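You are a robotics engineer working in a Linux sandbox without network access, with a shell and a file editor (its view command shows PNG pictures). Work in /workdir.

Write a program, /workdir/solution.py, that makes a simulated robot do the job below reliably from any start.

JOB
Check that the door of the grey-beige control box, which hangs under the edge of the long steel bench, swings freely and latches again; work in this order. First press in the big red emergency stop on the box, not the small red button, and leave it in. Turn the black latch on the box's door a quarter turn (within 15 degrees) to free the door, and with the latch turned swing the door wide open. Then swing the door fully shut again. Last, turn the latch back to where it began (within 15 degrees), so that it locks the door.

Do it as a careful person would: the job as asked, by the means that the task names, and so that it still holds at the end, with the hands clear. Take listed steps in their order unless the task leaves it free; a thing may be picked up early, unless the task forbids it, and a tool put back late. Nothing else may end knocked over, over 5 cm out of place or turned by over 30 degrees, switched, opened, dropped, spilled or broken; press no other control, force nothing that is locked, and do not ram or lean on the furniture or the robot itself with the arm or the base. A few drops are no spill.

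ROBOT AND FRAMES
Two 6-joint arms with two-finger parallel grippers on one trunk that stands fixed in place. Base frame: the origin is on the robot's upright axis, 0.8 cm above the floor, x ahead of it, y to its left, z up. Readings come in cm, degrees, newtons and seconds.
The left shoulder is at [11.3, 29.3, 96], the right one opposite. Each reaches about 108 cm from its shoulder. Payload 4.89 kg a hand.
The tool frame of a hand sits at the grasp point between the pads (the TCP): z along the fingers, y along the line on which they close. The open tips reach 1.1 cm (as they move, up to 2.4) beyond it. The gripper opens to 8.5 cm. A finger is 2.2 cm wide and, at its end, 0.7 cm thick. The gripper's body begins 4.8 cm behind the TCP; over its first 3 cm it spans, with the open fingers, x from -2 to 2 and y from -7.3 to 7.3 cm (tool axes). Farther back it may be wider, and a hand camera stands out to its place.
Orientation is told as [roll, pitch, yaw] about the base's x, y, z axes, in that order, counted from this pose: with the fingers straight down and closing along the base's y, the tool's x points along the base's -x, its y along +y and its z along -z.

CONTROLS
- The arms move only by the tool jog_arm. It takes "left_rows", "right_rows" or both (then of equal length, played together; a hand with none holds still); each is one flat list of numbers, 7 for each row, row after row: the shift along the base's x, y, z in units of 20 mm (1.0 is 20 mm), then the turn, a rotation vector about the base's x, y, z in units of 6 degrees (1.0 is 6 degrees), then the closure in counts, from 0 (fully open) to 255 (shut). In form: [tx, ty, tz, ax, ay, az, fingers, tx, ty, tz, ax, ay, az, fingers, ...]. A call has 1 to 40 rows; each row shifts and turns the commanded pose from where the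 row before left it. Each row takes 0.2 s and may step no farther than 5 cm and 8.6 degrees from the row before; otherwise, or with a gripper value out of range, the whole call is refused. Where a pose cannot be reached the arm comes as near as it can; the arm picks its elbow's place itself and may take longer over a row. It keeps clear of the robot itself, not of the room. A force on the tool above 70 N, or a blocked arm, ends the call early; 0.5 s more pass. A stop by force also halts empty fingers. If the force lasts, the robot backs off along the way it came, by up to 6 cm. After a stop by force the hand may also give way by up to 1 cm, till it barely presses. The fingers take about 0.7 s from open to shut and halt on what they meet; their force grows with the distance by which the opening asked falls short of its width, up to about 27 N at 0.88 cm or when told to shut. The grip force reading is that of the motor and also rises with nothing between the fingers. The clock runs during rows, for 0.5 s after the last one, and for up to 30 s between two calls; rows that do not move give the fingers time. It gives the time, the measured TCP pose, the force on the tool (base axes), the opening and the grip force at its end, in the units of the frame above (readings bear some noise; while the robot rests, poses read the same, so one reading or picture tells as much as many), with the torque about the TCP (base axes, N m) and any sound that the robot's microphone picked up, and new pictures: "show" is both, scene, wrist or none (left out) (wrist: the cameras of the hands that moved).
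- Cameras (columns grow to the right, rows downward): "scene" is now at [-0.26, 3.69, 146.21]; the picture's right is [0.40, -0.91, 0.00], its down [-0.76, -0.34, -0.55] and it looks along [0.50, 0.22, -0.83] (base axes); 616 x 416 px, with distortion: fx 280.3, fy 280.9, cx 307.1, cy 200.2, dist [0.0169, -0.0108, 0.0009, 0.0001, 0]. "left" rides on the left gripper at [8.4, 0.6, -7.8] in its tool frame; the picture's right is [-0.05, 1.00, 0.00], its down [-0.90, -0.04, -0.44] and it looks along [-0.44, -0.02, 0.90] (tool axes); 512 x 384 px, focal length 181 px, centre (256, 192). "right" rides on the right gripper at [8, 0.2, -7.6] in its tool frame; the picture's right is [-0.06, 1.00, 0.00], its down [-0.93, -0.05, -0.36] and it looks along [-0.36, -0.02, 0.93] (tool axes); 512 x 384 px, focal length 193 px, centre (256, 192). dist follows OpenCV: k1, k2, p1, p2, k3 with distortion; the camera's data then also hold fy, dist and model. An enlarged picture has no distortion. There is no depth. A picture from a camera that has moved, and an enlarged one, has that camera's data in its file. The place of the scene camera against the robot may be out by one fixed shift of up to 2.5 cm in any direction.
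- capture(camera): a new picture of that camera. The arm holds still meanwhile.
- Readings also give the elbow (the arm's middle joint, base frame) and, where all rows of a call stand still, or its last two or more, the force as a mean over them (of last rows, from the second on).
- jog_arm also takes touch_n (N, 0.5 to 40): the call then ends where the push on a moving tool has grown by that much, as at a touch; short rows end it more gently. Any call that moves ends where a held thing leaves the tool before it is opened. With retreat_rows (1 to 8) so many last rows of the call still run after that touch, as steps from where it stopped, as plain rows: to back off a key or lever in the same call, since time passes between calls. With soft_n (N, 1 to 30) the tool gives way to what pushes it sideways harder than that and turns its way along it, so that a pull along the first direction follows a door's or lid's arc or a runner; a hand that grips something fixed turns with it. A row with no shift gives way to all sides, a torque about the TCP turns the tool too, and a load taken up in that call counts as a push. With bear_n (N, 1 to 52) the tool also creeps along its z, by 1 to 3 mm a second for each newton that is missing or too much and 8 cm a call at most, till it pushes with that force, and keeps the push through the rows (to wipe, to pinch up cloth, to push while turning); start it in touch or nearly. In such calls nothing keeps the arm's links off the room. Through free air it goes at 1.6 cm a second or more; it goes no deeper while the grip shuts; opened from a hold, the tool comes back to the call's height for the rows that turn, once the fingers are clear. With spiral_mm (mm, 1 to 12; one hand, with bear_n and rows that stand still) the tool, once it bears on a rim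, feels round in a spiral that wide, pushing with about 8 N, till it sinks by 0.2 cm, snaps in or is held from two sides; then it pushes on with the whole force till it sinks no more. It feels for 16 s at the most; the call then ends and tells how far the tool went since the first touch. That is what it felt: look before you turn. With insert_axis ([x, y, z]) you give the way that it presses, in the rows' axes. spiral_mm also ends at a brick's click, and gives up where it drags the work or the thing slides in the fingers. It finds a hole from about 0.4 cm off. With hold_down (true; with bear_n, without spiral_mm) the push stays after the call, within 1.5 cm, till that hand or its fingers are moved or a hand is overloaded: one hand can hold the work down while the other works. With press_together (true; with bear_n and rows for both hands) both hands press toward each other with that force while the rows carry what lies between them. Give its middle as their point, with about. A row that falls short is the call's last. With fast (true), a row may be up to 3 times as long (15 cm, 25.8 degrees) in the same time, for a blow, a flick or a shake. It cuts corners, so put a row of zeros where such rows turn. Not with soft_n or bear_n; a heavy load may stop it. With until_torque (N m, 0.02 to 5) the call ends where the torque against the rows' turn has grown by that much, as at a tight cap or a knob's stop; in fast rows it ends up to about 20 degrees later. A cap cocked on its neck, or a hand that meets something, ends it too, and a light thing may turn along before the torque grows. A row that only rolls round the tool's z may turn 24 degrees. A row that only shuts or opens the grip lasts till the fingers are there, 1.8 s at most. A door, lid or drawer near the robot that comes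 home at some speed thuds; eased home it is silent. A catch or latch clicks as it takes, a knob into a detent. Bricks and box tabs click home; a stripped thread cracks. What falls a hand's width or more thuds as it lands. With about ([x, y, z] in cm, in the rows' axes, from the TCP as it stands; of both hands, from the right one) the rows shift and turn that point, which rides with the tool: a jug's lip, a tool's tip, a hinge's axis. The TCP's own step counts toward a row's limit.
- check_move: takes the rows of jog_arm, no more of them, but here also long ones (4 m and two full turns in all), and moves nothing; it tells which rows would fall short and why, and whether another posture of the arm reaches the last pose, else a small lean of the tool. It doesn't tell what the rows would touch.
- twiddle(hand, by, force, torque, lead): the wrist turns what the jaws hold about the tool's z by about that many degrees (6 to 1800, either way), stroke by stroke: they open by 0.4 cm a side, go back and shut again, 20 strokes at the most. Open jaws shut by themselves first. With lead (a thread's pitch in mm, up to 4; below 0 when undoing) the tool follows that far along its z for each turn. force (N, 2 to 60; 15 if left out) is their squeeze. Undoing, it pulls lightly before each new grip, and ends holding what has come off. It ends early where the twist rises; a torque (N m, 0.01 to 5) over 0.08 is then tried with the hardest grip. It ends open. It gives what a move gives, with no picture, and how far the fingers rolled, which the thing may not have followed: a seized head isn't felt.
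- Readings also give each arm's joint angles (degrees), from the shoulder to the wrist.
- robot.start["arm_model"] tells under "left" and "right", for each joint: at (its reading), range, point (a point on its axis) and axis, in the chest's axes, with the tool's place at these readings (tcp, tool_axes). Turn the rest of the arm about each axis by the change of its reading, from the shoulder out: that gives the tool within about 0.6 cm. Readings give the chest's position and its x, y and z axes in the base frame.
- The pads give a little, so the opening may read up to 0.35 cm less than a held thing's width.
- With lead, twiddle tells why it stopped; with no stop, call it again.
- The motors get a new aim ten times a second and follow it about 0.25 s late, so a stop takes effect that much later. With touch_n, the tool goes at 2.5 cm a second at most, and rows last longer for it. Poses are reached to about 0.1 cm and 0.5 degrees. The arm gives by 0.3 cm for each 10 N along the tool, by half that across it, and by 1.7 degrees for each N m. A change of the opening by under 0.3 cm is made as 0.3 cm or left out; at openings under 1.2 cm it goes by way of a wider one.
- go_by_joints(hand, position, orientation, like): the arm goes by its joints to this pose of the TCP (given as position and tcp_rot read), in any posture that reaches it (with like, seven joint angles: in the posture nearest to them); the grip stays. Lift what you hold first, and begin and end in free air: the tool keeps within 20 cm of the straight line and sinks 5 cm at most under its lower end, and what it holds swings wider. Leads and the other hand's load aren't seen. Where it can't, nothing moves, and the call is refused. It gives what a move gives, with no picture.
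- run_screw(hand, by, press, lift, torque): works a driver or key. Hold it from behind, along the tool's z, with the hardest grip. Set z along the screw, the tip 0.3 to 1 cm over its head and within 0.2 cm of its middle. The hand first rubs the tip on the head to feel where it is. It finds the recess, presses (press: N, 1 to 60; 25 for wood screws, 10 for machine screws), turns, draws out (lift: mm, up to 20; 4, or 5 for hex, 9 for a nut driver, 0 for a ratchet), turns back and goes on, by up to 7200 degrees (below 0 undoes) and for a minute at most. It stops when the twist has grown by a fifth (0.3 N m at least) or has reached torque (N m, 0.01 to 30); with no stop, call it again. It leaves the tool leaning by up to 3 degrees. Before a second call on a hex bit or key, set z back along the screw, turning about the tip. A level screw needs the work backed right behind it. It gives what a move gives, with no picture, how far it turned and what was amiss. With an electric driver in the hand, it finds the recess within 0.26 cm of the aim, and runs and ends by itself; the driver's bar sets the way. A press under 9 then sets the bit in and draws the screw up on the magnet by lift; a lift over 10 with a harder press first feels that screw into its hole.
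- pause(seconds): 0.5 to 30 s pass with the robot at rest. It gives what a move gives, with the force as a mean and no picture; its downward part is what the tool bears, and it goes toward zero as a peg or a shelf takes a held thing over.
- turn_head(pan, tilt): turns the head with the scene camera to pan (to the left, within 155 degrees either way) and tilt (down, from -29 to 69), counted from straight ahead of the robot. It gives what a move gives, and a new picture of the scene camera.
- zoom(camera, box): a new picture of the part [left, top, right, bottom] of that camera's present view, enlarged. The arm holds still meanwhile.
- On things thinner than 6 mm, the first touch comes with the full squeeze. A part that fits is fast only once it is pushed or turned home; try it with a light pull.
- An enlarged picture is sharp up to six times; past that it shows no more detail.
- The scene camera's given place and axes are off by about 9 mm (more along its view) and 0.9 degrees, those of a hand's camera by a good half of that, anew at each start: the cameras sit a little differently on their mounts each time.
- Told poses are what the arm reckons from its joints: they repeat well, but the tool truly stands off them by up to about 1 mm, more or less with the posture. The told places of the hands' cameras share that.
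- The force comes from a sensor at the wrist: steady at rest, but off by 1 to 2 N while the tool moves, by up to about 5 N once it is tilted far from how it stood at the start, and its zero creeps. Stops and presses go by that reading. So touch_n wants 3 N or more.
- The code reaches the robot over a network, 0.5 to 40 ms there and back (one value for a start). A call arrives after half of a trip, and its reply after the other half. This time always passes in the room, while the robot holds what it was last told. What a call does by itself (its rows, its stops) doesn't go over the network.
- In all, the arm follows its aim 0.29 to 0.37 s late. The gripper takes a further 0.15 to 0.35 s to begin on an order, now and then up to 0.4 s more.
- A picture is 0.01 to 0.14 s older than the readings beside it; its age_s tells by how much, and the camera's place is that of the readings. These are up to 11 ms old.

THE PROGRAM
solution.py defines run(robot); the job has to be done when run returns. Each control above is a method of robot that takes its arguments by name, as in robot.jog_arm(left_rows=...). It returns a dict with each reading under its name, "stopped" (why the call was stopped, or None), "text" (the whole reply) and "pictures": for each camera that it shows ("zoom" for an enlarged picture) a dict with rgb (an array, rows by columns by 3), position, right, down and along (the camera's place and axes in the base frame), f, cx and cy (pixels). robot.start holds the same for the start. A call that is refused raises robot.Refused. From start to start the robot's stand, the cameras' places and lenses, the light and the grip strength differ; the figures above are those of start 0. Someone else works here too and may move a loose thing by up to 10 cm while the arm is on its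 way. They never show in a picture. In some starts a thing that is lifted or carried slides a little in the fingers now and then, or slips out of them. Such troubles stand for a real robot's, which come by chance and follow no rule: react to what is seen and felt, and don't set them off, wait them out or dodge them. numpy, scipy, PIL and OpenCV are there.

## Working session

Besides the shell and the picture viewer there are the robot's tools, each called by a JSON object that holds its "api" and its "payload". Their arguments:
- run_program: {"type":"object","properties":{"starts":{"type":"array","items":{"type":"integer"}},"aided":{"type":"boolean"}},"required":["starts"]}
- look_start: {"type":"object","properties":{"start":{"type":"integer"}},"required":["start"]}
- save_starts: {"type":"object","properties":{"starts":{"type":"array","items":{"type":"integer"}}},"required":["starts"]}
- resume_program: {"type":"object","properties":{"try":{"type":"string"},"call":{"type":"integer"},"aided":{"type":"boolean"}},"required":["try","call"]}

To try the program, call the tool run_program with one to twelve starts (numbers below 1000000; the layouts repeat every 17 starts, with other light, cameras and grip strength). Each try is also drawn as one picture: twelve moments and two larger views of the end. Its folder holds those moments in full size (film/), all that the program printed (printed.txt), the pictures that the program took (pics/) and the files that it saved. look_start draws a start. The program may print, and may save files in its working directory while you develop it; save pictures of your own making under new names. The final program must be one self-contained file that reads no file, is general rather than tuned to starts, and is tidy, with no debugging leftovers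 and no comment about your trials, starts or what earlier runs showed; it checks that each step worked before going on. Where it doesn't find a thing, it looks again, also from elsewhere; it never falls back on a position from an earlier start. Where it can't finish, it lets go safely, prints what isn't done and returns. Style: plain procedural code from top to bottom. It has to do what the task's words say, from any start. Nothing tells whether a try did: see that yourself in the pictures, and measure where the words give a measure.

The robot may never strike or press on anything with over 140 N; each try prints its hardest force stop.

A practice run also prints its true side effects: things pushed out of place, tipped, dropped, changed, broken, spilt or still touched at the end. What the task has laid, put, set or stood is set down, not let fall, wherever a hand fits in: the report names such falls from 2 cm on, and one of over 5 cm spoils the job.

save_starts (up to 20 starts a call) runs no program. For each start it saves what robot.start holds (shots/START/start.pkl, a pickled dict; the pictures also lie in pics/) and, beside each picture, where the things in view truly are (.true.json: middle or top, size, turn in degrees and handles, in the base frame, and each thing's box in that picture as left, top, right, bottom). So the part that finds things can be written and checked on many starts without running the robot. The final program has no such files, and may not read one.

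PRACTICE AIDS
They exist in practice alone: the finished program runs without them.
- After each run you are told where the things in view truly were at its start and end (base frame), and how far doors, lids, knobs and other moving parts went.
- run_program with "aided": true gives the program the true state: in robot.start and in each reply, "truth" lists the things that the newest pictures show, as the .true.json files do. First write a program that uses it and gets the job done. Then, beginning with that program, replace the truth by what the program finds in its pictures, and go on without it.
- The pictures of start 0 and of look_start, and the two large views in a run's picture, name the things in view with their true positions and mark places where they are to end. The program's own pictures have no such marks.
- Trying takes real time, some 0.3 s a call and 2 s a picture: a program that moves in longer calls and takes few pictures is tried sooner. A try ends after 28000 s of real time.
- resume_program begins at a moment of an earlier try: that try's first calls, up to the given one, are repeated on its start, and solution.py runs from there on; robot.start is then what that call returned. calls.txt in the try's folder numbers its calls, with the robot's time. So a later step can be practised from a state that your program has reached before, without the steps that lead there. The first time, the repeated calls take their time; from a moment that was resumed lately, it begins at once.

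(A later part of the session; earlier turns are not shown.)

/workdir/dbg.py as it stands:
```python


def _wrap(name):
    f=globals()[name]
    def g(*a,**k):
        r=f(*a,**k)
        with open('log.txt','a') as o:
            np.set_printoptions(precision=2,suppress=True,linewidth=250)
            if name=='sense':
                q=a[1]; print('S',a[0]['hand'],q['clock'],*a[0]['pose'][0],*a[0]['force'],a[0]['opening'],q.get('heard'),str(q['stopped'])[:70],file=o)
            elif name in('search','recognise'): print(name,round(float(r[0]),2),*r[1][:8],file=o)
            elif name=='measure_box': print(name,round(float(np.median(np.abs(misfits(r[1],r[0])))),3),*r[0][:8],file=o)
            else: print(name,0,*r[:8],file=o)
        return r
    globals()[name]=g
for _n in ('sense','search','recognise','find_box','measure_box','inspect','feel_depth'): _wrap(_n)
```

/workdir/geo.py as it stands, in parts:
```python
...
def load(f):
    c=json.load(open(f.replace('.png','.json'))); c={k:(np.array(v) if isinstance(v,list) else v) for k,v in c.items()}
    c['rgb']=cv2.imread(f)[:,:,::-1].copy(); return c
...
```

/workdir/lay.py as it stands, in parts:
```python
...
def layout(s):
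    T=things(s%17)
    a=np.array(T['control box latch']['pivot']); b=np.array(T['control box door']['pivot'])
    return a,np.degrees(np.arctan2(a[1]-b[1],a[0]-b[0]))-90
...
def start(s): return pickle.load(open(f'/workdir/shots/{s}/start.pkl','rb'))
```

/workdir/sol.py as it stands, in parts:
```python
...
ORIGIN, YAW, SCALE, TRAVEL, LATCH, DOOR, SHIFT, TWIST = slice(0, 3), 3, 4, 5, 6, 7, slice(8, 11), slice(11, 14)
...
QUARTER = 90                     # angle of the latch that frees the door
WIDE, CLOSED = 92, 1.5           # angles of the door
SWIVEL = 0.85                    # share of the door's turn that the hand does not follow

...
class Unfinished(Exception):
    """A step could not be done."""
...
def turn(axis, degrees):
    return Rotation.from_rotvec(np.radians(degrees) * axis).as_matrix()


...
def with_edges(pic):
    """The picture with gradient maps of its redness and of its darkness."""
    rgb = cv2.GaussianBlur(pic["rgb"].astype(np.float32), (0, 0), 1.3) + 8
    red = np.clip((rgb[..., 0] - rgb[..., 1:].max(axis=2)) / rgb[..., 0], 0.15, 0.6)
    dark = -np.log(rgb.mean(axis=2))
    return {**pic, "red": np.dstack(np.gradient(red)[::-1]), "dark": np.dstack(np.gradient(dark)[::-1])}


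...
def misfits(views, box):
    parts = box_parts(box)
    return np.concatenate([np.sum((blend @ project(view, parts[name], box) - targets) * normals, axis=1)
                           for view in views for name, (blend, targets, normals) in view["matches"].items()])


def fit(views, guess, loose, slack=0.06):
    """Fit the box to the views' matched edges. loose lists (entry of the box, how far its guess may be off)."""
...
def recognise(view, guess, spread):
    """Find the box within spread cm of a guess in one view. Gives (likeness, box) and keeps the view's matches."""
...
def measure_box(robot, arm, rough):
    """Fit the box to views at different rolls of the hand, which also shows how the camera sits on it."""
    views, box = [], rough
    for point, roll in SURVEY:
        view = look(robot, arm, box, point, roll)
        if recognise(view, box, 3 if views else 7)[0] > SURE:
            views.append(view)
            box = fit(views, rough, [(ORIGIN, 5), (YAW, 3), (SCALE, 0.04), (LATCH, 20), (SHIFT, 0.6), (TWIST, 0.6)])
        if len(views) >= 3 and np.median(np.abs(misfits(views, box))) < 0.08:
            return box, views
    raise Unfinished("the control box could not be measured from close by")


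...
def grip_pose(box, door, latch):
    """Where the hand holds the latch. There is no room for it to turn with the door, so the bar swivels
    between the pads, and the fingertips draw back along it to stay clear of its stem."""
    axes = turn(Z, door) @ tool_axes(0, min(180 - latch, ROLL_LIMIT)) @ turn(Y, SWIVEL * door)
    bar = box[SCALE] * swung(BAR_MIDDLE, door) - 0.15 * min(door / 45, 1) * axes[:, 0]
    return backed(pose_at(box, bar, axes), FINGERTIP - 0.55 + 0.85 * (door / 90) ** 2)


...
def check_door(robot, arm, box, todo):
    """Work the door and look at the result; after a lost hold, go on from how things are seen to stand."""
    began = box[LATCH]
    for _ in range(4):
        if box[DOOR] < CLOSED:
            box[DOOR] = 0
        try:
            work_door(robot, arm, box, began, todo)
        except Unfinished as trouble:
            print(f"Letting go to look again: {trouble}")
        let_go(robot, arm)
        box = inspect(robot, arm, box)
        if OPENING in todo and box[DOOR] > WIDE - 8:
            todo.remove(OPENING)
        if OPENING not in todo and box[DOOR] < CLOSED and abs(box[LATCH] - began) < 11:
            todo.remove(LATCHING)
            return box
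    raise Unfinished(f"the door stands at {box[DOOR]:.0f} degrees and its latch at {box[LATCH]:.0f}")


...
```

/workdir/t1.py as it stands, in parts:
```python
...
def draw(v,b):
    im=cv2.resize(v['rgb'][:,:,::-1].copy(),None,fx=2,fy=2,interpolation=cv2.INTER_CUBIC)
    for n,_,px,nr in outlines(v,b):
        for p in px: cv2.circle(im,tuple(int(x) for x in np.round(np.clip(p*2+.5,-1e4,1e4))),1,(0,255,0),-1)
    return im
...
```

```bash
cd /workdir && cat > summ.py <<'E'
import sys,glob,re,numpy as np
from lay import layout
for d in sorted(glob.glob('runs/%s_*'%sys.argv[1])):
    s=int(d.split('start')[1]); L=[l.split() for l in open(d+'/log.txt')]
    O,yaw=layout(s)[:2]
    i=[k for k,l in enumerate(L) if l[0]=='find_box'][0]
    sc=[]
    for l in L[:i]:
        if l[0]=='search':
            e=np.linalg.norm(np.array(l[2:5],float)-O); sc.append(l[1]+('*' if e<6 else ''))
    fb=np.array(L[i][2:6],float)
    print(s,s%17,'coarse',' '.join(sc),'err',np.round(fb[:3]-O,1),round(fb[3]-yaw,1))
    print('    rec',[l[1] for l in L if l[0]=='recognise'],'meas',[(l[1],np.round(np.array(l[2:5],float)-O,2).tolist(),round(float(l[6]),3)) for l in L if l[0] in('measure_box','feel_depth')])
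    S=[l for l in L if l[0]=='S']
    hold=[k for k,l in enumerate(S) if 1<float(l[9])<1.8]
    F0=np.array(S[hold[0]-1][6:9],float)
    print('    F',[int(np.linalg.norm(np.array(S[k][6:9],float)-F0)) for k in hold],'heard',[(l[2],l[10]) for l in S if l[10]!='None'])
E
python3 summ.py 010; cat clear.py; cat lay.py
```

```text
101 16 coarse 0.41* 0.31* 0.06 0.2 0.13 0.29 0.67* err [-0.6 -0.7  0.6] 2.3
    rec ['0.77', '0.76', '0.79'] meas [('0.038', [-0.22, -0.1, -0.01], 1.004), ('0', [-0.03, -0.1, -0.01], 1.004)]
    F [3, 3, 0, 5, 6, 6, 6, 4, 9, 10, 7, 6, 7, 12, 11] heard [('135.1', 'click')]
103 1 coarse 0.44* 0.37* 0.05 0.2 0.13 0.32* 0.76* err [-0.2 -0.6  0.2] -0.5
    rec ['0.82', '0.83', '0.8'] meas [('0.034', [-1.15, -0.0, -0.08], 0.992), ('0', [0.01, -0.04, -0.08], 0.992)]
    F [3, 2, 3, 5, 5, 4, 3, 7, 11, 12, 11, 10, 10, 13, 14] heard [('129.2', 'click')]
104 2 coarse 0.54* err [0.3 1.5 1.6] 0.3
    rec ['0.81', '0.85', '0.86'] meas [('0.034', [-0.11, 0.05, 0.04], 1.007), ('0', [0.07, 0.05, 0.04], 1.007)]
    F [1, 0, 1, 5, 7, 5, 7, 7, 11, 14, 11, 10, 10, 16, 14] heard [('126.7', 'click')]
106 4 coarse 0.63* err [2.8 2.3 0.1] -0.6
    rec ['0.84', '0.81', '0.82'] meas [('0.037', [0.32, -0.27, 0.01], 0.973), ('0', [-0.01, -0.26, 0.01], 0.973)]
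    F [6, 6, 6, 6, 5, 7, 5, 11, 14, 11, 7, 7, 7, 9, 10] heard [('117.3', 'click')]
107 5 coarse 0.53* err [ 0.7 -1.1  2.4] -1.0
    rec ['0.82', '0.85', '0.71'] meas [('0.034', [-0.34, -0.0, 0.09], 1.003), ('0', [0.07, -0.05, 0.09], 1.003)]
    F [0, 0, 0, 5, 7, 5, 6, 7, 12, 13, 12, 10, 10, 11, 12] heard [('125.2', 'click')]
109 7 coarse 0.52* err [2.6 1.4 1.4] -0.9
    rec ['0.81', '0.79', '0.81'] meas [('0.033', [-0.55, 0.09, 0.13], 1.001), ('0', [0.07, 0.06, 0.13], 1.001)]
    F [2, 2, 3, 3, 2, 2, 2, 6, 10, 10, 8, 9, 9, 11, 9] heard [('128.0', 'click')]
110 8 coarse 0.56* err [ 2.6 -0.2  1.2] -1.1
    rec ['0.81', '0.84', '0.77'] meas [('0.036', [0.04, -0.1, 0.08], 1.0), ('0', [-0.01, -0.1, 0.08], 1.0)]
    F [2, 2, 3, 2, 3, 4, 8, 4, 10, 10, 10, 8, 7, 11, 12] heard [('118.2', 'click')]
111 9 coarse 0.47* 0.39* 0.2 0.28 0.31 0.39* 0.69* err [-0.2 -0.1 -0.4] -0.3
    rec ['0.8', '0.76', '0.72'] meas [('0.039', [-0.53, -0.13, -0.0], 0.996), ('0', [-0.01, -0.07, -0.0], 0.996)]
    F [3, 3, 3, 4, 3, 3, 4, 6, 9, 10, 8, 6, 9, 12, 13] heard [('124.0', 'click')]
112 10 coarse 0.57* err [ 1.2  2.1 -2.3] -0.6
    rec ['0.78', '0.73', '0.82'] meas [('0.032', [0.32, -0.19, 0.02], 0.979), ('0', [-0.04, -0.17, 0.02], 0.979)]
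    F [4, 4, 4, 4, 3, 4, 5, 3, 9, 9, 8, 9, 9, 11, 9] heard [('123.4', 'click')]
114 12 coarse 0.43* 0.33* 0.05 0.24 0.18 0.27 0.75* err [-0.6  0.3  0. ] 2.0
    rec ['0.81', '0.84', '0.81'] meas [('0.038', [-0.08, -0.07, 0.07], 0.996), ('0', [-0.02, -0.07, 0.07], 0.996)]
    F [2, 3, 3, 3, 3, 3, 5, 5, 9, 10, 8, 7, 8, 12, 11] heard [('136.2', 'click')]
115 13 coarse 0.37* 0.45* 0.04 0.16 0.17 0.24 0.73* err [1.7 0.6 0.9] 2.2
    rec ['0.74', '0.72', '0.74'] meas [('0.032', [-0.48, -0.06, 0.04], 0.993), ('0', [-0.02, -0.11, 0.04], 0.993)]
    F [2, 2, 3, 4, 4, 6, 7, 4, 9, 11, 10, 9, 9, 14, 15] heard [('139.8', 'click')]
116 14 coarse 0.7* err [ 0.4 -1.4  1. ] 0.1
    rec ['0.85', '0.87', '0.85'] meas [('0.036', [0.47, 0.03, 0.01], 1.002), ('0', [0.1, 0.01, 0.01], 1.002)]
    F [2, 2, 1, 4, 4, 5, 6, 3, 7, 5, 5, 4, 5, 6, 11, 17] heard [('127.4', 'click')]
from lay import *
np.set_printoptions(precision=0,suppress=True,linewidth=200)
HOSE=np.array([[-9.6,15.2,-14],[-10,12.6,-8],[-10.4,9.4,0],[-12.8,7.2,4],[-15,4.6,8],[-16,1.2,12],[-16.4,-2,16],[-16,-5,20],[-15.4,-8.4,26],[-13.4,-10.4,30],[10,-18,50]])
HP=np.vstack([np.linspace(a,b,10) for a,b in zip(HOSE,HOSE[1:])])
BOXES={'bench':([-12.5,-200,22.4],[80,200,28]),'socket':([-12.6,-26.8,13.9],[-8,-11.9,22.5]),'leg':([-11.6,-30.5,-60],[-7.5,-26.5,23])}
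def seg(a,b,r,n=8): return np.c_[np.linspace(a,b,n),np.full(n,r)]
def spheres(m,q):
    p,R,P,A=fk(m,q); out=(P[4]-P[5])/12.7; up=(P[5]-(p-24.2*R[:,2]))/10
    T=lambda *v:p+R@np.array(v,float)
    return {'fore':seg(P[3],P[4],4.5,14),'w1':seg(P[4]+2.5*out,P[5],4.2),'w2':seg(P[5]+2.5*up,T(0,0,-24.2),4.2),'body':seg(T(0,0,-26),T(0,0,-9),3.9),
      'knuck':seg(T(0,-4.8,-6.3),T(0,4.8,-6.3),2.1),'cam':seg(T(8.4,0,-9.5),T(4,0,-12),2.8),'upper':seg(P[1],P[3]-13*out,6)}
def clearance(m,q,O,B):
    res={}
    for n,S in spheres(m,q).items():
        X=(S[:,:3]-O)@B
        res[n,'hose']=(np.linalg.norm(X[:,None]-HP,axis=2).min(1)-S[:,3]-.6).min()
        for k,(lo,hi) in BOXES.items(): res[n,k]=(np.linalg.norm(np.maximum(0,np.maximum(lo-X,X-hi)),axis=1)-S[:,3]).min()
    return res
def door(a,fol):
    H=np.array([0,-12.7,0]); R=aim(a*fol,0,90)
    return H+rv([0,0,1],a)@(np.array([-2.5,0,0])-H)-1.6*R[:,2],R
if __name__=='__main__':
  for s in range(17):
    O,yaw=layout(s); B=rv([0,0,1],yaw); d=start(s)
    for h in ('left','right'):
      for fol in (0,.25):
        m=d['arm_model'][h]
        path=[('high',(-28,-8,30),aim(0,40,90)),('stand',(-27,-8,2),aim(0,0,90)),('stop',(-5.6,-6.3,10.1),aim(0,-12,100)),('latch',(-3.9,0,0),aim(0,0,174))]+[(f'd{a}',*door(a,fol)) for a in (0,30,60,95)]
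        q=[0,60,0,110,80,-90,-90 if h=='left' else 90]; Q=[];E=0;C={}
        for n,p,R in path:
            q,e=ik(m,O+B@np.array(p),B@R,q); Q.append(q.copy());E=max(E,e)
            for k,v in clearance(m,q,O,B).items():
                if k[0] not in('knuck','cam','body') or s==0 and fol: C[(n,*k)]=v
        Q=np.array(Q)
        if E<.1: print(s,h,fol,'elbow',Q[:,3].min().round(),Q[:,3].max().round(),'q5',Q[:,4].min().round(),Q[:,4].max().round(),'q6',Q[:,5].min().round(),Q[:,5].max().round(),'q7',Q[3,6].round(),[(k,round(float(C[k]),1)) for k in sorted(C,key=C.get)[:8 if s==0 and fol else 1]])
import pickle,json,glob,numpy as np
from kin import *
def things(s):
    T={}
    for f in glob.glob(f'/workdir/shots/{s}/pics/*.true.json'):
        for t in json.load(open(f))['things']: T[t['name']]=t
    return T
def layout(s):
    T=things(s%17)
    a=np.array(T['control box latch']['pivot']); b=np.array(T['control box door']['pivot'])
    return a,np.degrees(np.arctan2(a[1]-b[1],a[0]-b[0]))-90
ALL=sorted([int(x.split('/')[-1]) for x in glob.glob('/workdir/shots/*')],key=lambda s:(s%17,s))
def start(s): return pickle.load(open(f'/workdir/shots/{s}/start.pkl','rb'))
```

```bash
cd /workdir && cat t1.py; cat geo.py | head -30; ls runs/010_start106/pics; grep -v '^S' runs/010_start106/log.txt | cut -c1-170; python3 -c "
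from lay import *
print(layout(106),layout(112))"; cat runs/010_start106/pics/000_left.json
```

```text
from sol import *
import geo,lay,glob,sys,time
np.set_printoptions(precision=2,suppress=True,linewidth=200)
def draw(v,b):
    im=cv2.resize(v['rgb'][:,:,::-1].copy(),None,fx=2,fy=2,interpolation=cv2.INTER_CUBIC)
    for n,_,px,nr in outlines(v,b):
        for p in px: cv2.circle(im,tuple(int(x) for x in np.round(np.clip(p*2+.5,-1e4,1e4))),1,(0,255,0),-1)
    return im
if __name__=='__main__':
  for d in sys.argv[1:]:
    s=int(d.split('start')[1]); O,yaw=lay.layout(s); B=turn(Z,yaw)
    def rep(n,b): print('  ',n,(b[:3]-O)@B,round(b[3]-yaw,2),b[4:])
    V=[with_edges(geo.load(f)) for f in sorted(glob.glob(d+'/pics/*zoom.png'))]
    sc=geo.load(sorted(glob.glob(d+'/pics/*scene.png'))[-1])
    sp=red_spots(sc); print(s)
    sight=rays(sc,sp[0])[0]
    b=np.zeros(14); b[SCALE]=1; b[YAW]=bench_heading(V[0],sight)
    t=time.time(); q,b=search(V[0],b,sight,np.geomspace(75,170,56),5); rep(f'{q:.2f} {time.time()-t:.1f}s',b)
    L=[(ORIGIN,3),(YAW,3),(SCALE,.04),(LATCH,20),(SHIFT,.6),(TWIST,.6),(TRAVEL,1)]
    Q=[];t=time.time(); g=b
    for i in (1,2,3):
        q,c=recognise(V[i],b,6 if i==1 else 3); Q.append(q); b=fit(V[1:i+1],g,L[:-1])
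    rep(f'{time.time()-t:.1f}s',b)
    ims=[draw(v,b) for v in V[1:3]]
    for v in V[1:4]: del v['matches']['stop']
    b[TRAVEL]=.5
    for i in (4,5): Q.append(recognise(V[i],b,1)[0])
    b=fit(V[1:6],g,L); rep('near',b)
    ims+=[draw(v,b) for v in V[4:6]]
    for i in (6,7): Q.append(recognise(V[i],b,1)[0])
    print('  end',fit(V[6:8],b,[(TRAVEL,1),(LATCH,20),(DOOR,10)])[5:8],np.array(Q))
    cv2.imwrite('v/a.png',np.vstack([np.hstack(ims[:2]),np.hstack(ims[2:])]))
import json,cv2,numpy as np
np.set_printoptions(precision=2,suppress=True,linewidth=200)
def load(f):
    c=json.load(open(f.replace('.png','.json'))); c={k:(np.array(v) if isinstance(v,list) else v) for k,v in c.items()}
    c['rgb']=cv2.imread(f)[:,:,::-1].copy(); return c
def ray(c,u,v):
    d=c['along']+c['right']*(u-c['cx'])/c['f']+c['down']*(v-c['cy'])/c['f']; return d/np.linalg.norm(d)
def proj(c,P):
    d=np.asarray(P)-c['position']; z=d@c['along']
    return np.stack([c['cx']+c['f']*(d@c['right'])/z,c['cy']+c['f']*(d@c['down'])/z],-1)
def tri(obs):
    A=np.zeros((3,3));b=np.zeros(3)
    for c,(u,v) in obs:
        d=ray(c,u,v);M=np.eye(3)-np.outer(d,d);A+=M;b+=M@c['position']
    P=np.linalg.solve(A,b)
    return P,[round(float(np.linalg.norm(proj(c,P)-uv)),1) for c,uv in obs]
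000_left.json
000_left.png
000_right.json
000_right.png
000_scene.json
000_scene.png
009_scene.json
009_scene.png
010_zoom.json
010_zoom.png
017_left.json
017_left.png
018_zoom.json
018_zoom.png
020_left.json
020_left.png
021_zoom.json
021_zoom.png
024_left.json
024_left.png
025_zoom.json
025_zoom.png
034_left.json
034_left.png
035_zoom.json
035_zoom.png
069_left.json
069_left.png
070_zoom.json
070_zoom.png
search 0.63 90.76345340064181 31.86493149846123 51.46612603377918 -2.355544191660737 1.0 0.0 0.0 0.0
find_box 0 90.76345340064181 31.86493149846123 51.46612603377918 -2.355544191660737 1.0 0.0 0.0 0.0
search 0.75 88.92118607916989 30.223495078560926 51.087569455873066 -2.355544191660737 1.0 0.0 0.0 0.0
recognise 0.84 89.33171505385958 30.23961865045319 50.962599902641394 -1.8697833880185064 1.0 -0.05987087950576345 0.059683158285068066 0.0
search 0.68 89.71386774180564 29.253437202399223 50.69954562029355 -1.9427515041941414 1.0040321336281943 0.0 0.12115578100133281 0.0
recognise 0.81 89.52559464777003 29.125639895715473 50.52996487307275 -2.600489213710243 1.0040321336281943 -0.2629053593636688 0.40817690705166576 0.0
search 0.81 88.89367626070458 29.311884628451075 51.44203148396006 -2.124046918195875 0.9866080348411801 0.0 0.23554205789474297 0.0
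recognise 0.82 88.70936083921104 29.34940797421712 51.62511872934973 -2.1991671154158623 0.9866080348411801 0.029176986447592097 0.11963093541733275 0.0
measure_box 0.037 88.32146109421949 29.33152814394611 51.40524199230577 -2.00623238436746 0.9727392777724561 0.0 0.203552109046061 0.0
inspect 0 88.32146109421949 29.33152814394611 51.40524199230577 -2.00623238436746 0.9727392777724561 1.0889625481924414 0.17217287139449666 -0.4055853550198408
feel_depth 0 87.99374264347881 29.343008015809488 51.40524199230577 -2.00623238436746 0.9727392777724561 1.0889625481924414 0.17217287139449666 -0.4055853550198408
inspect 0 87.99374264347881 29.343008015809488 51.40524199230577 -2.00623238436746 0.9727392777724561 1.1201073623930606 6.385084839369285 -0.8038383768289235
(array([88. , 29.6, 51.4]), np.float64(-1.8039951162006105)) (array([78.9, -2.2, 53.1]), np.float64(-1.8039951162006105))
{"position": [37.56, 45.48, 92.4], "right": [0.0241, 0.9992, 0.0305], "down": [0.8793, -0.0357, 0.4749], "along": [0.4757, 0.0154, -0.8794], "f": 174.1, "cx": 256.0, "cy": 192.0, "age_s": 0.05}
```

```bash
cd /workdir && cat > t2.py <<'E'
from t1 import *
def views_of(d):
    Z_=sorted(glob.glob(d+'/pics/*zoom.png'))
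    return [with_edges(geo.load(f)) for f in Z_[-5:]]
def rough_of(d):
    l=[l.split() for l in open(d+'/log.txt') if l.startswith('find_box')][0]
    b=np.zeros(14); b[:8]=np.array(l[2:10],float); return b
if __name__=='__main__':
  for d in sys.argv[1:]:
    s=int(d.split('start')[1]); O,yaw=lay.layout(s); B=turn(Z,yaw)
    V=views_of(d); g=b=rough_of(d)
    L=[(ORIGIN,5),(YAW,3),(SCALE,.04),(LATCH,20),(SHIFT,.6),(TWIST,.6)]
    for i in range(3):
        q,c=recognise(V[i],b,3 if i else 7); b=fit(V[:i+1],g,L)
    print(s,(b[:3]-O)@B,round(b[3]-yaw,2),b[4:],[round(float(np.median(np.abs(misfits([v],b)))),3) for v in V[:3]])
    cv2.imwrite('v/a.png',np.vstack([np.hstack([draw(v,b) for v in V[:2]]),np.hstack([draw(v,b) for v in V[2:4]])]))
E
python3 t2.py runs/010_start112 runs/010_start106
```

```text
112 [ 0.32 -0.18  0.02] -0.73 [ 0.98  0.    0.74  0.   -0.17  0.25  0.14  0.08 -0.45 -0.16] [0.022, 0.037, 0.037]
106 [ 0.33 -0.26  0.01] -0.2 [ 0.97  0.    0.2   0.   -0.31 -0.69 -0.34 -0.4  -0.02  0.44] [0.035, 0.038, 0.038]
```

View /workdir/v/a.png

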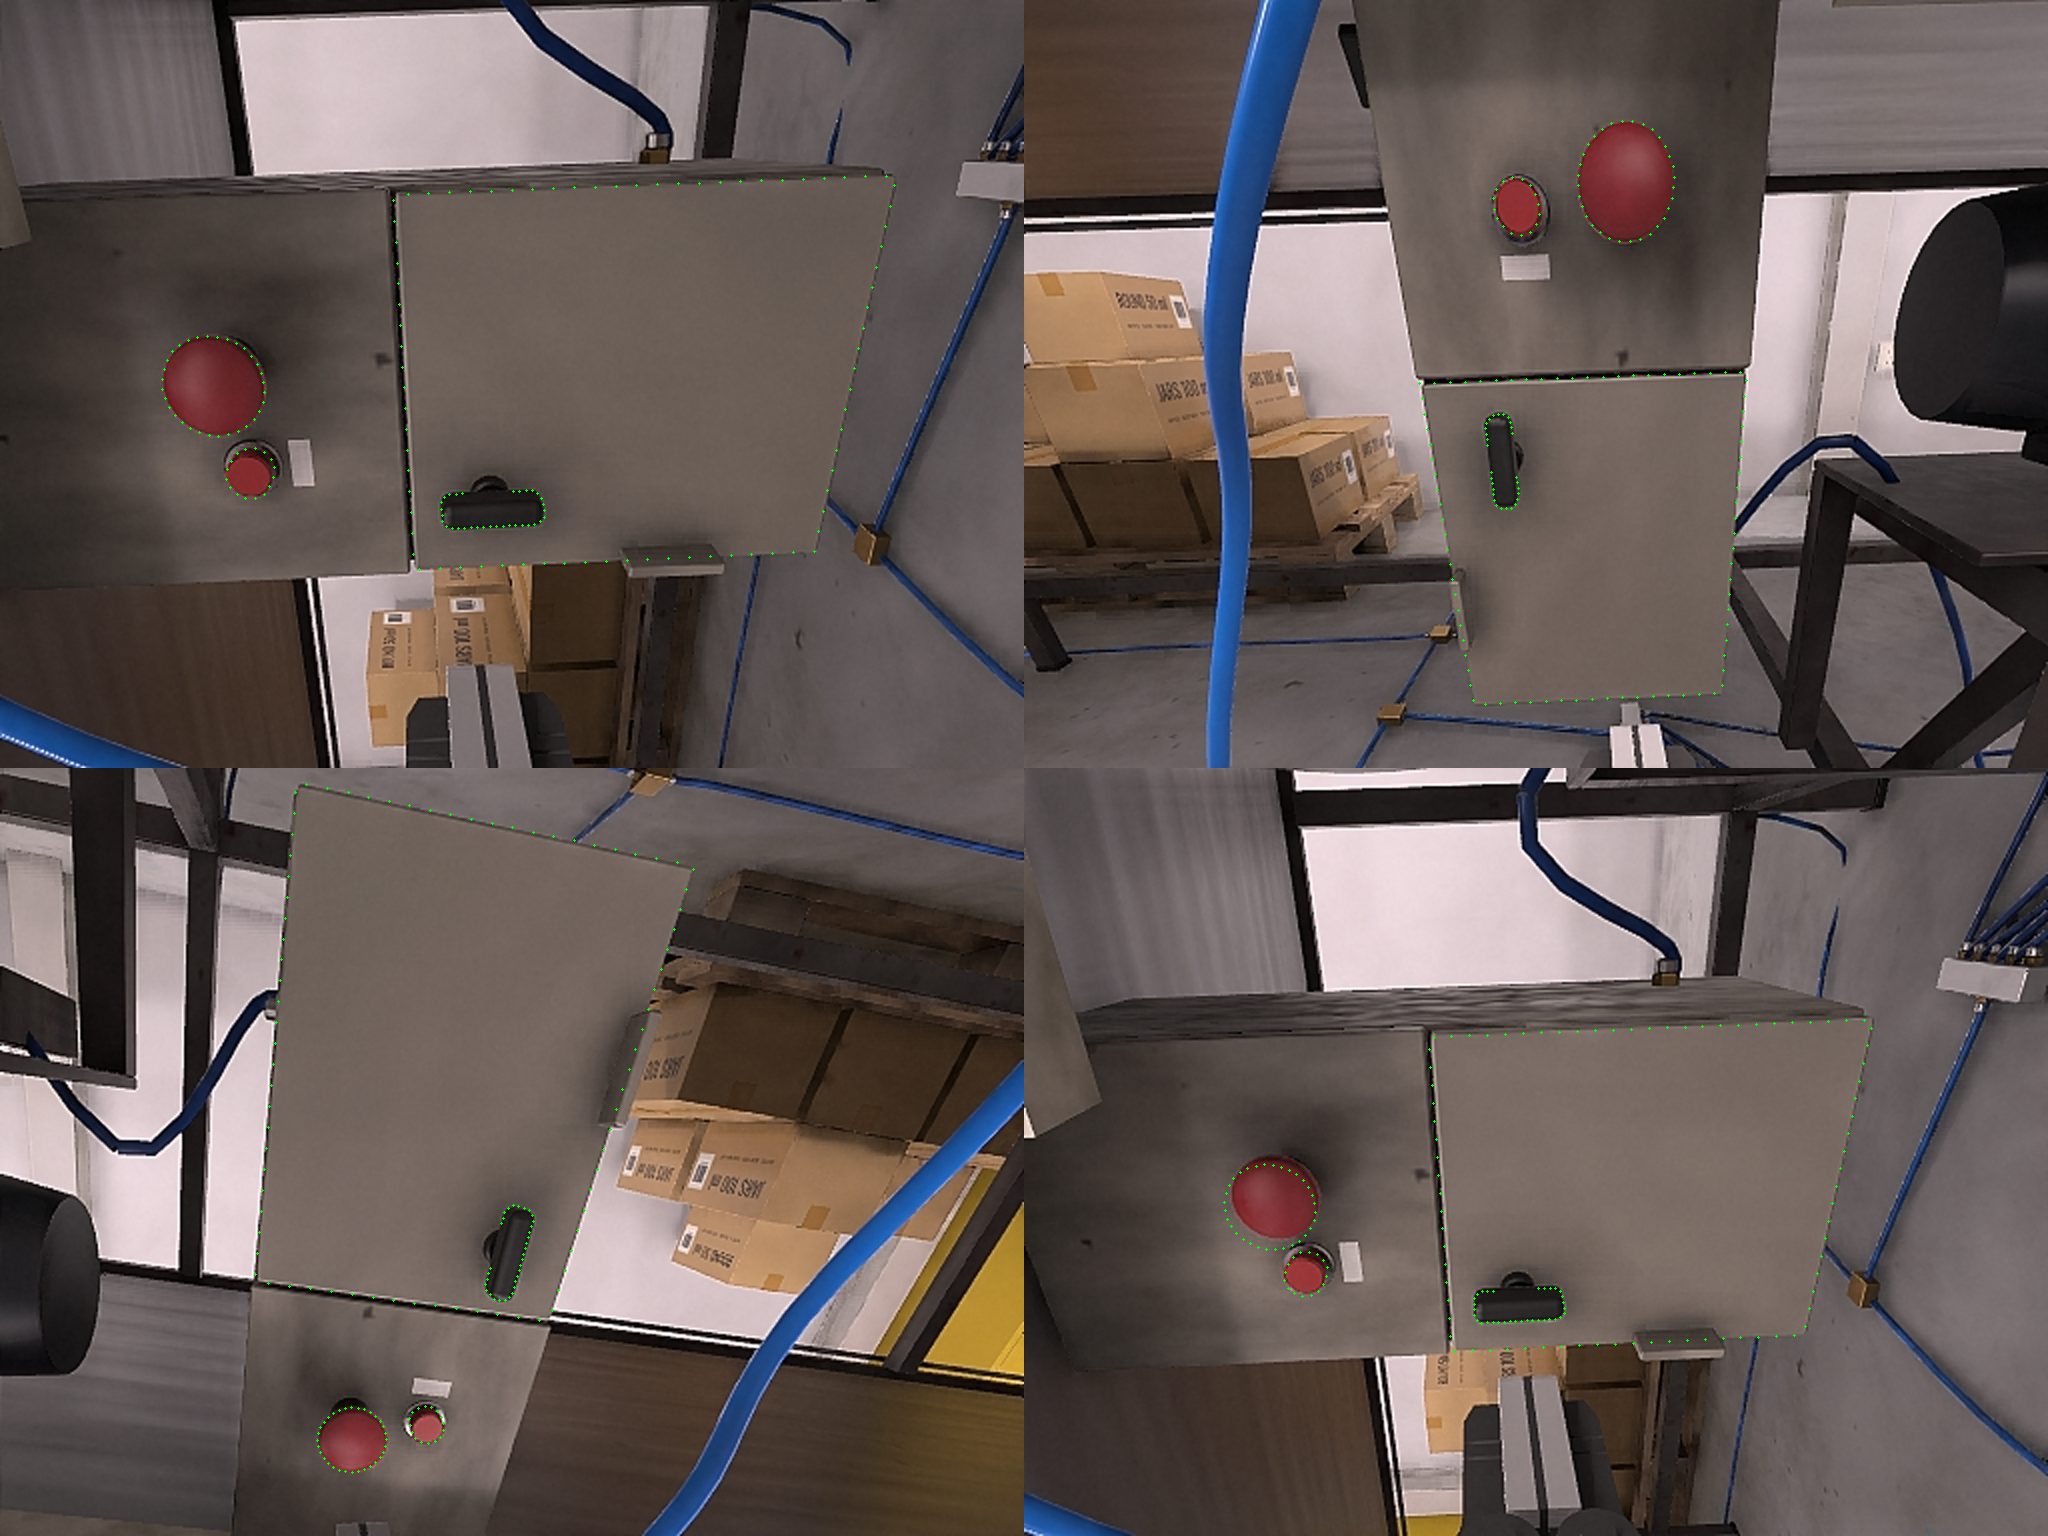

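```bash
cd /workdir && cat > t3.py <<'E'
from t2 import *
for d in sorted(glob.glob('runs/010_*')+glob.glob('runs/009_*')):
    s=int(d.split('start')[1]); O,yaw=lay.layout(s); B=turn(Z,yaw)
    V=views_of(d); g=b=rough_of(d)
    L=lambda sc,sh=.6:[(ORIGIN,5),(YAW,3),(SCALE,sc),(LATCH,20),(SHIFT,sh),(TWIST,.6)]
    for i in range(3):
        q,c=recognise(V[i],b,3 if i else 7); b=fit(V[:i+1],g,L(.04))
    recognise(V[3],b,1); V[3]['matches'].pop('stop')
    out=[]
    for vs,l in ((V[:3],L(.04)),(V[:3],L(.01)),(V[:3],L(.001)),(V[:4],L(.04))):
        c=fit(vs,g,l); e=(c[:3]-O)@B
        out.append('%5.2f %5.2f %5.2f y%5.2f s%.3f m%.3f'%(*e,c[3]-yaw,c[4],np.median(np.abs(misfits(vs,c)))))
    print('%3d'%s,' | '.join(out))
E
python3 t3.py
```

```text
 11  0.02 -0.04  0.05 y-0.13 s1.000 m0.036 |  0.02 -0.04  0.05 y-0.13 s1.000 m0.036 |  0.02 -0.04  0.05 y-0.13 s1.000 m0.036 |  0.07 -0.03  0.05 y 0.04 s1.001 m0.035
 23 -0.45  0.06 -0.01 y-0.18 s1.002 m0.034 | -0.46  0.05 -0.01 y-0.17 s1.002 m0.034 | -0.50  0.04 -0.01 y-0.16 s1.000 m0.033 | -0.41  0.06 -0.01 y-0.10 s1.003 m0.037
  3  0.38 -0.02  0.02 y-0.60 s0.999 m0.034 |  0.38 -0.02  0.02 y-0.60 s0.999 m0.034 |  0.37 -0.01  0.02 y-0.60 s1.000 m0.034 |  0.40 -0.00  0.02 y-0.44 s1.001 m0.034
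101 -0.22 -0.10 -0.01 y-0.30 s1.004 m0.038 | -0.20 -0.11 -0.01 y-0.30 s1.003 m0.038 | -0.14 -0.13 -0.01 y-0.30 s1.000 m0.039 | -0.12 -0.10 -0.01 y-0.33 s1.005 m0.036
103 -1.15 -0.03 -0.08 y-0.25 s0.992 m0.034 | -1.08 -0.02 -0.08 y-0.26 s0.994 m0.034 | -0.82  0.03 -0.09 y-0.29 s1.000 m0.036 | -0.96  0.00 -0.09 y-0.24 s0.997 m0.036
104 -0.11  0.05  0.04 y-0.30 s1.007 m0.034 | -0.12  0.03  0.04 y-0.29 s1.005 m0.035 | -0.15 -0.00  0.04 y-0.26 s1.000 m0.036 | -0.20  0.02  0.04 y-0.02 s1.003 m0.040
106  0.33 -0.26  0.01 y-0.20 s0.973 m0.037 |  0.82 -0.15  0.00 y-0.25 s0.988 m0.038 |  1.20 -0.06 -0.00 y-0.29 s1.000 m0.039 |  0.97 -0.13 -0.00 y-0.15 s0.990 m0.038
107 -0.34 -0.04  0.09 y-0.71 s1.003 m0.034 | -0.37 -0.04  0.09 y-0.71 s1.002 m0.033 | -0.45 -0.06  0.09 y-0.73 s1.000 m0.032 | -0.41 -0.05  0.10 y-0.55 s1.001 m0.040
109 -0.55  0.06  0.13 y-0.14 s1.001 m0.033 | -0.58  0.06  0.13 y-0.13 s1.001 m0.033 | -0.62  0.05  0.14 y-0.13 s1.000 m0.032 | -0.05  0.11  0.13 y-0.22 s1.009 m0.034
110  0.04 -0.10  0.08 y-0.45 s1.000 m0.036 |  0.05 -0.10  0.08 y-0.45 s1.000 m0.036 |  0.07 -0.10  0.08 y-0.45 s1.000 m0.036 | -0.00 -0.11  0.09 y-0.29 s0.998 m0.040
111 -0.54 -0.07 -0.00 y-0.34 s0.996 m0.039 | -0.49 -0.05 -0.00 y-0.34 s0.997 m0.040 | -0.41 -0.03 -0.01 y-0.35 s1.000 m0.039 | -0.26 -0.01  0.00 y-0.04 s1.002 m0.045
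112  0.32 -0.18  0.02 y-0.73 s0.979 m0.032 |  0.68 -0.10  0.01 y-0.73 s0.989 m0.033 |  1.06 -0.03  0.01 y-0.73 s1.000 m0.035 |  0.74 -0.11  0.01 y-0.66 s0.989 m0.031
114 -0.07 -0.08  0.07 y-0.51 s0.996 m0.038 | -0.10 -0.06  0.07 y-0.52 s0.997 m0.038 | -0.15 -0.04  0.07 y-0.53 s1.000 m0.039 | -0.23 -0.04  0.07 y-0.36 s0.999 m0.039
115 -0.47 -0.11  0.04 y-0.66 s0.993 m0.032 | -0.53 -0.09  0.04 y-0.68 s0.995 m0.033 | -0.69 -0.06  0.03 y-0.71 s1.000 m0.033 | -0.78 -0.07  0.02 y-0.46 s1.000 m0.043
116  0.47  0.00  0.01 y-0.55 s1.002 m0.036 |  0.46 -0.00  0.01 y-0.55 s1.001 m0.036 |  0.43 -0.01  0.01 y-0.54 s1.000 m0.036 |  0.49  0.00  0.01 y-0.46 s1.002 m0.038
```

```bash
cd /workdir && cp sol.py sol_v1.py && python3 - <<'E'
s=open('sol.py').read()
s=s.replace("WIDE, CLOSED = 92, 1.5 ","WIDE, CLOSED = 96, 1.5 ").replace("SWIVEL = 0.85 ","SWIVEL = 0.82 ")
s=s.replace("(SCALE, 0.04)","(SCALE, 0.015)").replace("box[DOOR] > WIDE - 8","box[DOOR] > WIDE - 4")
s=s.replace("0.85 * (door / 90) ** 2","0.89 * (door / WIDE) ** 2")
open('sol.py','w').write(s)
E
cat > inj.py <<'E'

_guide=guide; _run=run; _st={'plan':[],'prev':None}
def guide(robot,arm,poses,step=0.6,**o):
    import sys
    fr=sys._getframe(1); name=fr.f_code.co_name; box=fr.f_locals.get('box')
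    if _st['plan'] and poses:
        kind,goal,lo,hi,share=_st['plan'][0]
        if name==kind and abs(fr.f_locals['angle']-goal)<3 and lo<=box[DOOR]<=hi:
            _st['plan'].pop(0)
            _guide(robot,arm,poses[:int(len(poses)*share)],step,**o)
            raise Unfinished(f'TEST {kind} {goal} {box[DOOR]:.0f} {share}')
    return _guide(robot,arm,poses,step,**o)
def run(robot):
    plans=[[('turn_latch',90,0,1,.5),('swing_door',96,70,80,1),('swing_door',5,60,80,0)],
           [('swing_door',96,30,45,.5),('swing_door',0,0,1,0.3),('turn_latch',0,0,1,.5)]]
    _st['plan']=plans[int(round(robot.start['left_position'][0]*100))%2]
    _run(robot)
E
cat sol.py dbg.py inj.py > solution.py; python3 -c "
from lay import *
for s in (0,3,6,9,14,16,20,23,31): print(s,s%17,int(round(start(s)['left_position'][0]*100))%2)"
```

```text
0 0 0
3 3 1
6 6 0
9 9 1
14 14 0
16 16 1
20 3 0
23 6 0
31 14 0
```

{"api": "run_program", "payload": {"starts": [0,9,14,16]}}

```text
start 0: the program ran to its end; ended at 285 s after 86 calls; force stops 0; side effects: none; picture: runs/011_start0/film.png
truly, at the start (base frame, cm): line control box emergency stop middle [85.5, 19.2, 62.2], slid to 0.0 (shut 0.0, open 0.9); control box latch middle [87.6, 25.7, 51.5], turned to 0.0 degrees (shut 0.0, open 90.0); control box door middle [89.1, 21.3, 45.2], turned to 0.0 degrees (shut 0.0, open 100.0); carton blank middle [89.1, 1.7, 79.9], turned -167.0 degrees; carton blank middle [89.1, 2.0, 79.8], turned -170.0 degrees; carton blank middle [89.1, 2.3, 79.6], turned -173.0 degrees; carton blank middle [89.1, 2.6, 79.4], turned -176.0 degrees; drive shaft middle [83.4, -22.7, 59.2], turned to 0.0 degrees (shut 0.0, open 360.0); carton blank middle [91.5, -31.8, 79.4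], turned -154.0 degrees; tape measure middle [81.7, 56.2, 81.1], turned 147.0 degrees; carton blank middle [101.8, -10.9, 79.4], turned -148.0 degrees; carton blank middle [102.2, -11.3, 79.6], turned -153.0 degrees; cardboard pad middle [91.0, 23.7, 79.4], turned -180.0 degrees; line drive button middle [87.6, 23.7, 62.0], slid to -0.0 (shut 0.0, open 0.4)
truly, at the end (base frame, cm): line control box emergency stop middle [86.4, 19.2, 62.2], slid to 0.9 (shut 0.0, open 0.9); control box latch middle [87.6, 25.7, 51.5], turned to 6.3 degrees (shut 0.0, open 90.0); control box door middle [89.1, 21.3, 45.2], turned to 0.0 degrees (shut 0.0, open 100.0); line drive button middle [87.6, 23.7, 62.0], slid to -0.0 (shut 0.0, open 0.4); cardboard pad middle [91.0, 23.7, 79.4], turned -180.0 degrees; carton blank middle [89.1, 2.6, 79.4], turned -176.0 degrees; carton blank middle [89.1, 2.3, 79.6], turned -173.0 degrees; carton blank middle [89.1, 2.0, 79.8], turned -170.0 degrees; carton blank middle [89.1, 1.7, 79.9], turned -167.0 degrees; drive shaft middle [83.4, -22.7, 59.2], turned to 0.0 degrees (shut 0.0, open 360.0)
truly, parts that move: line control box emergency stop slides from 0 (shut) to 9 (open) mm: 0 at the start, 0 to 9 on the way, 9 at the end; control box latch turns from 0 (shut) to 90 (open) degrees: 0 at the start, 0 to 90 on the way, 6.3 at the end; control box door turns from 0 (shut) to 100 (open) degrees: 0 at the start, 0 to 94.5 on the way, 0 at the end; drive shaft turns from 0 (shut) to 360 (open) degrees: 0 at the start, 0 to 0 on the way, 0 at the end; line drive button slides from 0 (shut) to 4 (open) mm: -0 at the start, -0 to -0 on the way, -0 at the end; line control box isolator switch turns from 0 (shut) to 90 (open) degrees: 90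 at the start, 90 to 90 on the way, 90 at the end
Letting go to look again: TEST turn_latch 90 0 0.5
Letting go to look again: TEST swing_door 96 77 1
Letting go to look again: TEST swing_door 5 73 0
Done: stop in by 0.9 cm, door at 0.3 degrees, latch at 7.0.

start 9: the program ran to its end; ended at 306 s after 99 calls; force stops 0; side effects: none; picture: runs/011_start9/film.png
truly, at the start (base frame, cm): line control box emergency stop middle [71.1, 26.9, 64.0], slid to 0.0 (shut 0.0, open 0.9); control box latch middle [72.5, 33.6, 53.2], turned to 0.0 degrees (shut 0.0, open 90.0); control box door middle [74.5, 29.4, 47.0], turned to 0.0 degrees (shut 0.0, open 100.0); carton blank middle [76.8, 9.9, 81.7], turned -160.0 degrees; carton blank middle [76.7, 10.2, 81.5], turned -163.0 degrees; carton blank middle [76.7, 10.5, 81.3], turned -166.0 degrees; carton blank middle [76.6, 10.8, 81.1], turned -169.0 degrees; carton blank middle [76.5, -6.1, 81.3], turned -73.0 degrees; carton blank middle [76.7, -6.9, 81.6], turned -72.0 degrees; tape measure middle [68.0, 65.3, 82.8], turned 153.0 degrees; cardboard pad middle [76.1, 32.0, 81.2], turned -173.0 degrees; drive shaft middle [73.9, -15.0, 61.0], turned to 0.0 degrees (shut 0.0, open 360.0); line drive button middle [72.7, 31.6, 63.7], slid to -0.0 (shut 0.0, open 0.4); carton blank middle [84.8, -21.0, 81.2], turned -161.0 degrees; carton blank middle [85.3, -21.2, 81.1], turned -161.0 degrees
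truly, at the end (base frame, cm): line control box emergency stop middle [72.0, 27.0, 64.0], slid to 0.9 (shut 0.0, open 0.9); control box latch middle [72.5, 33.6, 53.2], turned to 6.4 degrees (shut 0.0, open 90.0); control box door middle [74.5, 29.4, 47.0], turned to 0.0 degrees (shut 0.0, open 100.0); line drive button middle [72.7, 31.6, 63.7], slid to -0.0 (shut 0.0, open 0.4); cardboard pad middle [76.1, 32.0, 81.2], turned -173.0 degrees; carton blank middle [76.6, 10.8, 81.1], turned -169.0 degrees; carton blank middle [76.7, 10.5, 81.3], turned -166.0 degrees; carton blank middle [76.7, 10.2, 81.5], turned -163.0 degrees; carton blank middle [76.8, 9.9, 81.7], turned -160.0 degrees; drive shaft middle [73.9, -15.0, 61.0], turned to 0.0 degrees (shut 0.0, open 360.0)
truly, parts that move: line control box emergency stop slides from 0 (shut) to 9 (open) mm: 0 at the start, 0 to 9 on the way, 9 at the end; control box latch turns from 0 (shut) to 90 (open) degrees: 0 at the start, 0 to 89.9 on the way, 6.4 at the end; control box door turns from 0 (shut) to 100 (open) degrees: 0 at the start, 0 to 95 on the way, 0 at the end; drive shaft turns from 0 (shut) to 360 (open) degrees: 0 at the start, 0 to 0 on the way, 0 at the end; line drive button slides from 0 (shut) to 4 (open) mm: -0 at the start, -0 to -0 on the way, -0 at the end; line control box isolator switch turns from 0 (shut) to 90 (open) degrees: 90 at the start, 90 to 90 on the way, 90 at the end
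Letting go to look again: TEST swing_door 96 38 0.5
Letting go to look again: TEST swing_door 0 0 0.3
Letting go to look again: TEST turn_latch 0 0 0.5
Done: stop in by 0.9 cm, door at 0.0 degrees, latch at 7.4.

start 14: the program ran to its end; ended at 287 s after 86 calls; force stops 0; side effects: none; picture: runs/011_start14/film.png
truly, at the start (base frame, cm): line control box emergency stop middle [71.2, -4.8, 62.2], slid to 0.0 (shut 0.0, open 0.9); control box latch middle [73.0, 1.7, 51.4], turned to 0.0 degrees (shut 0.0, open 90.0); control box door middle [74.7, -2.5, 45.2], turned to 0.0 degrees (shut 0.0, open 100.0); snapped rubber band middle [63.1, 15.7, 79.4]; carton blank middle [73.6, -37.4, 79.5], turned -83.0 degrees; carton blank middle [73.7, -38.3, 79.8], turned -83.0 degrees; carton blank middle [75.7, -22.1, 79.9], turned -164.0 degrees; carton blank middle [75.7, -21.9, 79.7], turned -167.0 degrees; carton blank middle [75.6, -21.6, 79.5], turned -170.0 degrees; carton blank middle [75.6, -21.3, 79.3], turned -173.0 degrees; snapped rubber band middle [76.8, 15.0, 79.3]; tape measure middle [69.0, 33.2, 80.9], turned 146.0 degrees; card scrap middle [64.4, 40.5, 79.2], turned 6.0 degrees; carton blank middle [89.0, -35.0, 79.3], turned -134.0 degrees; carton blank middle [89.4, -35.2, 79.5], turned -139.0 degrees; carton blank middle [81.7, -53.5, 79.4], turned -164.0 degrees
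truly, at the end (base frame, cm): line control box emergency stop middle [72.1, -4.8, 62.2], slid to 0.9 (shut 0.0, open 0.9); control box latch middle [73.0, 1.7, 51.4], turned to 6.2 degrees (shut 0.0, open 90.0); control box door middle [74.7, -2.5, 45.2], turned to 0.0 degrees (shut 0.0, open 100.0); line drive button middle [73.0, -0.2, 61.9], slid to -0.0 (shut 0.0, open 0.4); snapped rubber band middle [63.1, 15.7, 79.4]; cardboard pad middle [76.4, -0.1, 79.4], turned -177.0 degrees; carton blank middle [75.6, -21.3, 79.3], turned -173.0 degrees; carton blank middle [75.6, -21.6, 79.5], turned -170.0 degrees; carton blank middle [75.7, -21.9, 79.7], turned -167.0 degrees; carton blank middle [75.7, -22.1, 79.9], turned -164.0 degrees; snapped rubber band middle [76.8, 15.0, 79.3]; drive shaft middle [71.2, -46.8, 59.1], turned to 0.0 degrees (shut 0.0, open 360.0); card scrap middle [64.4, 40.5, 79.2], turned 6.0 degrees
truly, parts that move: line control box emergency stop slides from 0 (shut) to 9 (open) mm: 0 at the start, 0 to 9 on the way, 9 at the end; control box latch turns from 0 (shut) to 90 (open) degrees: 0 at the start, 0 to 90 on the way, 6.2 at the end; control box door turns from 0 (shut) to 100 (open) degrees: 0 at the start, 0 to 94.1 on the way, 0 at the end; drive shaft turns from 0 (shut) to 360 (open) degrees: 0 at the start, 0 to 0 on the way, 0 at the end; line drive button slides from 0 (shut) to 4 (open) mm: -0 at the start, -0 to -0 on the way, -0 at the end
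Letting go to look again: TEST turn_latch 90 0 0.5
Letting go to look again: TEST swing_door 96 77 1
Letting go to look again: TEST swing_door 5 73 0
Done: stop in by 0.9 cm, door at 0.3 degrees, latch at 6.9.

start 16: the program ran to its end; ended at 322 s after 92 calls; force stops 0; side effects: none; picture: runs/011_start16/film.png
truly, at the start (base frame, cm): line control box emergency stop middle [79.4, 0.8, 62.6], slid to 0.0 (shut 0.0, open 0.9); control box latch middle [81.7, 7.2, 51.8], turned to 0.0 degrees (shut 0.0, open 90.0); control box door middle [83.1, 2.8, 45.5], turned to 0.0 degrees (shut 0.0, open 100.0); carton blank middle [79.5, -31.9, 79.9], turned -88.0 degrees; carton blank middle [79.5, -32.8, 80.2], turned -87.0 degrees; carton blank middle [82.7, -16.8, 80.3], turned -168.0 degrees; carton blank middle [82.7, -16.5, 80.1], turned -171.0 degrees; carton blank middle [82.6, -16.2, 79.9], turned -174.0 degrees; carton blank middle [82.6, -15.9, 79.7], turned -177.0 degrees; carton blank middle [90.8, -29.3, 79.8], turned -165.0 degrees; carton blank middle [91.0, -29.8, 80.0], turned -170.0 degrees; tape measure middle [84.7, 35.3, 81.3], turned -113.0 degrees; carton blank middle [87.7, -48.3, 79.7], turned -170.0 degrees; carton blank middle [88.1, -48.6, 79.6], turned -170.0 degrees; drive shaft middle [76.4, -41.1, 59.5], turned to 0.0 degrees (shut 0.0, open 360.0); cardboard pad middle [85.0, 5.1, 79.8], turned 179.0 degrees
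truly, at the end (base frame, cm): line control box emergency stop middle [80.3, 0.8, 62.6], slid to 0.9 (shut 0.0, open 0.9); control box latch middle [81.7, 7.2, 51.7], turned to 46.0 degrees (shut 0.0, open 90.0); control box door middle [83.1, 2.8, 45.5], turned to 0.0 degrees (shut 0.0, open 100.0); line drive button middle [81.6, 5.2, 62.3], slid to -0.0 (shut 0.0, open 0.4); cardboard pad middle [85.0, 5.1, 79.8], turned 179.0 degrees; carton blank middle [82.6, -15.9, 79.7], turned -177.0 degrees; carton blank middle [82.6, -16.2, 79.9], turned -174.0 degrees; carton blank middle [82.7, -16.5, 80.1], turned -171.0 degrees; carton blank middle [82.7, -16.8, 80.3], turned -168.0 degrees
truly, parts that move: line control box emergency stop slides from 0 (shut) to 9 (open) mm: 0 at the start, 0 to 9 on the way, 9 at the end; control box latch turns from 0 (shut) to 90 (open) degrees: 0 at the start, 0 to 90 on the way, 46 at the end; control box door turns from 0 (shut) to 100 (open) degrees: 0 at the start, 0 to 95.5 on the way, 0 at the end; drive shaft turns from 0 (shut) to 360 (open) degrees: 0 at the start, 0 to 0 on the way, 0 at the end; line drive button slides from 0 (shut) to 4 (open) mm: -0 at the start, -0 to -0 on the way, -0 at the end; line control box isolator switch turns from 0 (shut) to 90 (open) degrees: 90 at the start, 90 to 90 on the way, 90 at the end
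Letting go to look again: TEST swing_door 96 38 0.5
Letting go to look again: the latch is not between the fingers
Letting go to look again: TEST swing_door 0 0 0.3
Letting go to look again: TEST turn_latch 0 0 0.5
Stopped: the door stands at -0 degrees and its latch at 46. Not done: shutting and latching the door.
```

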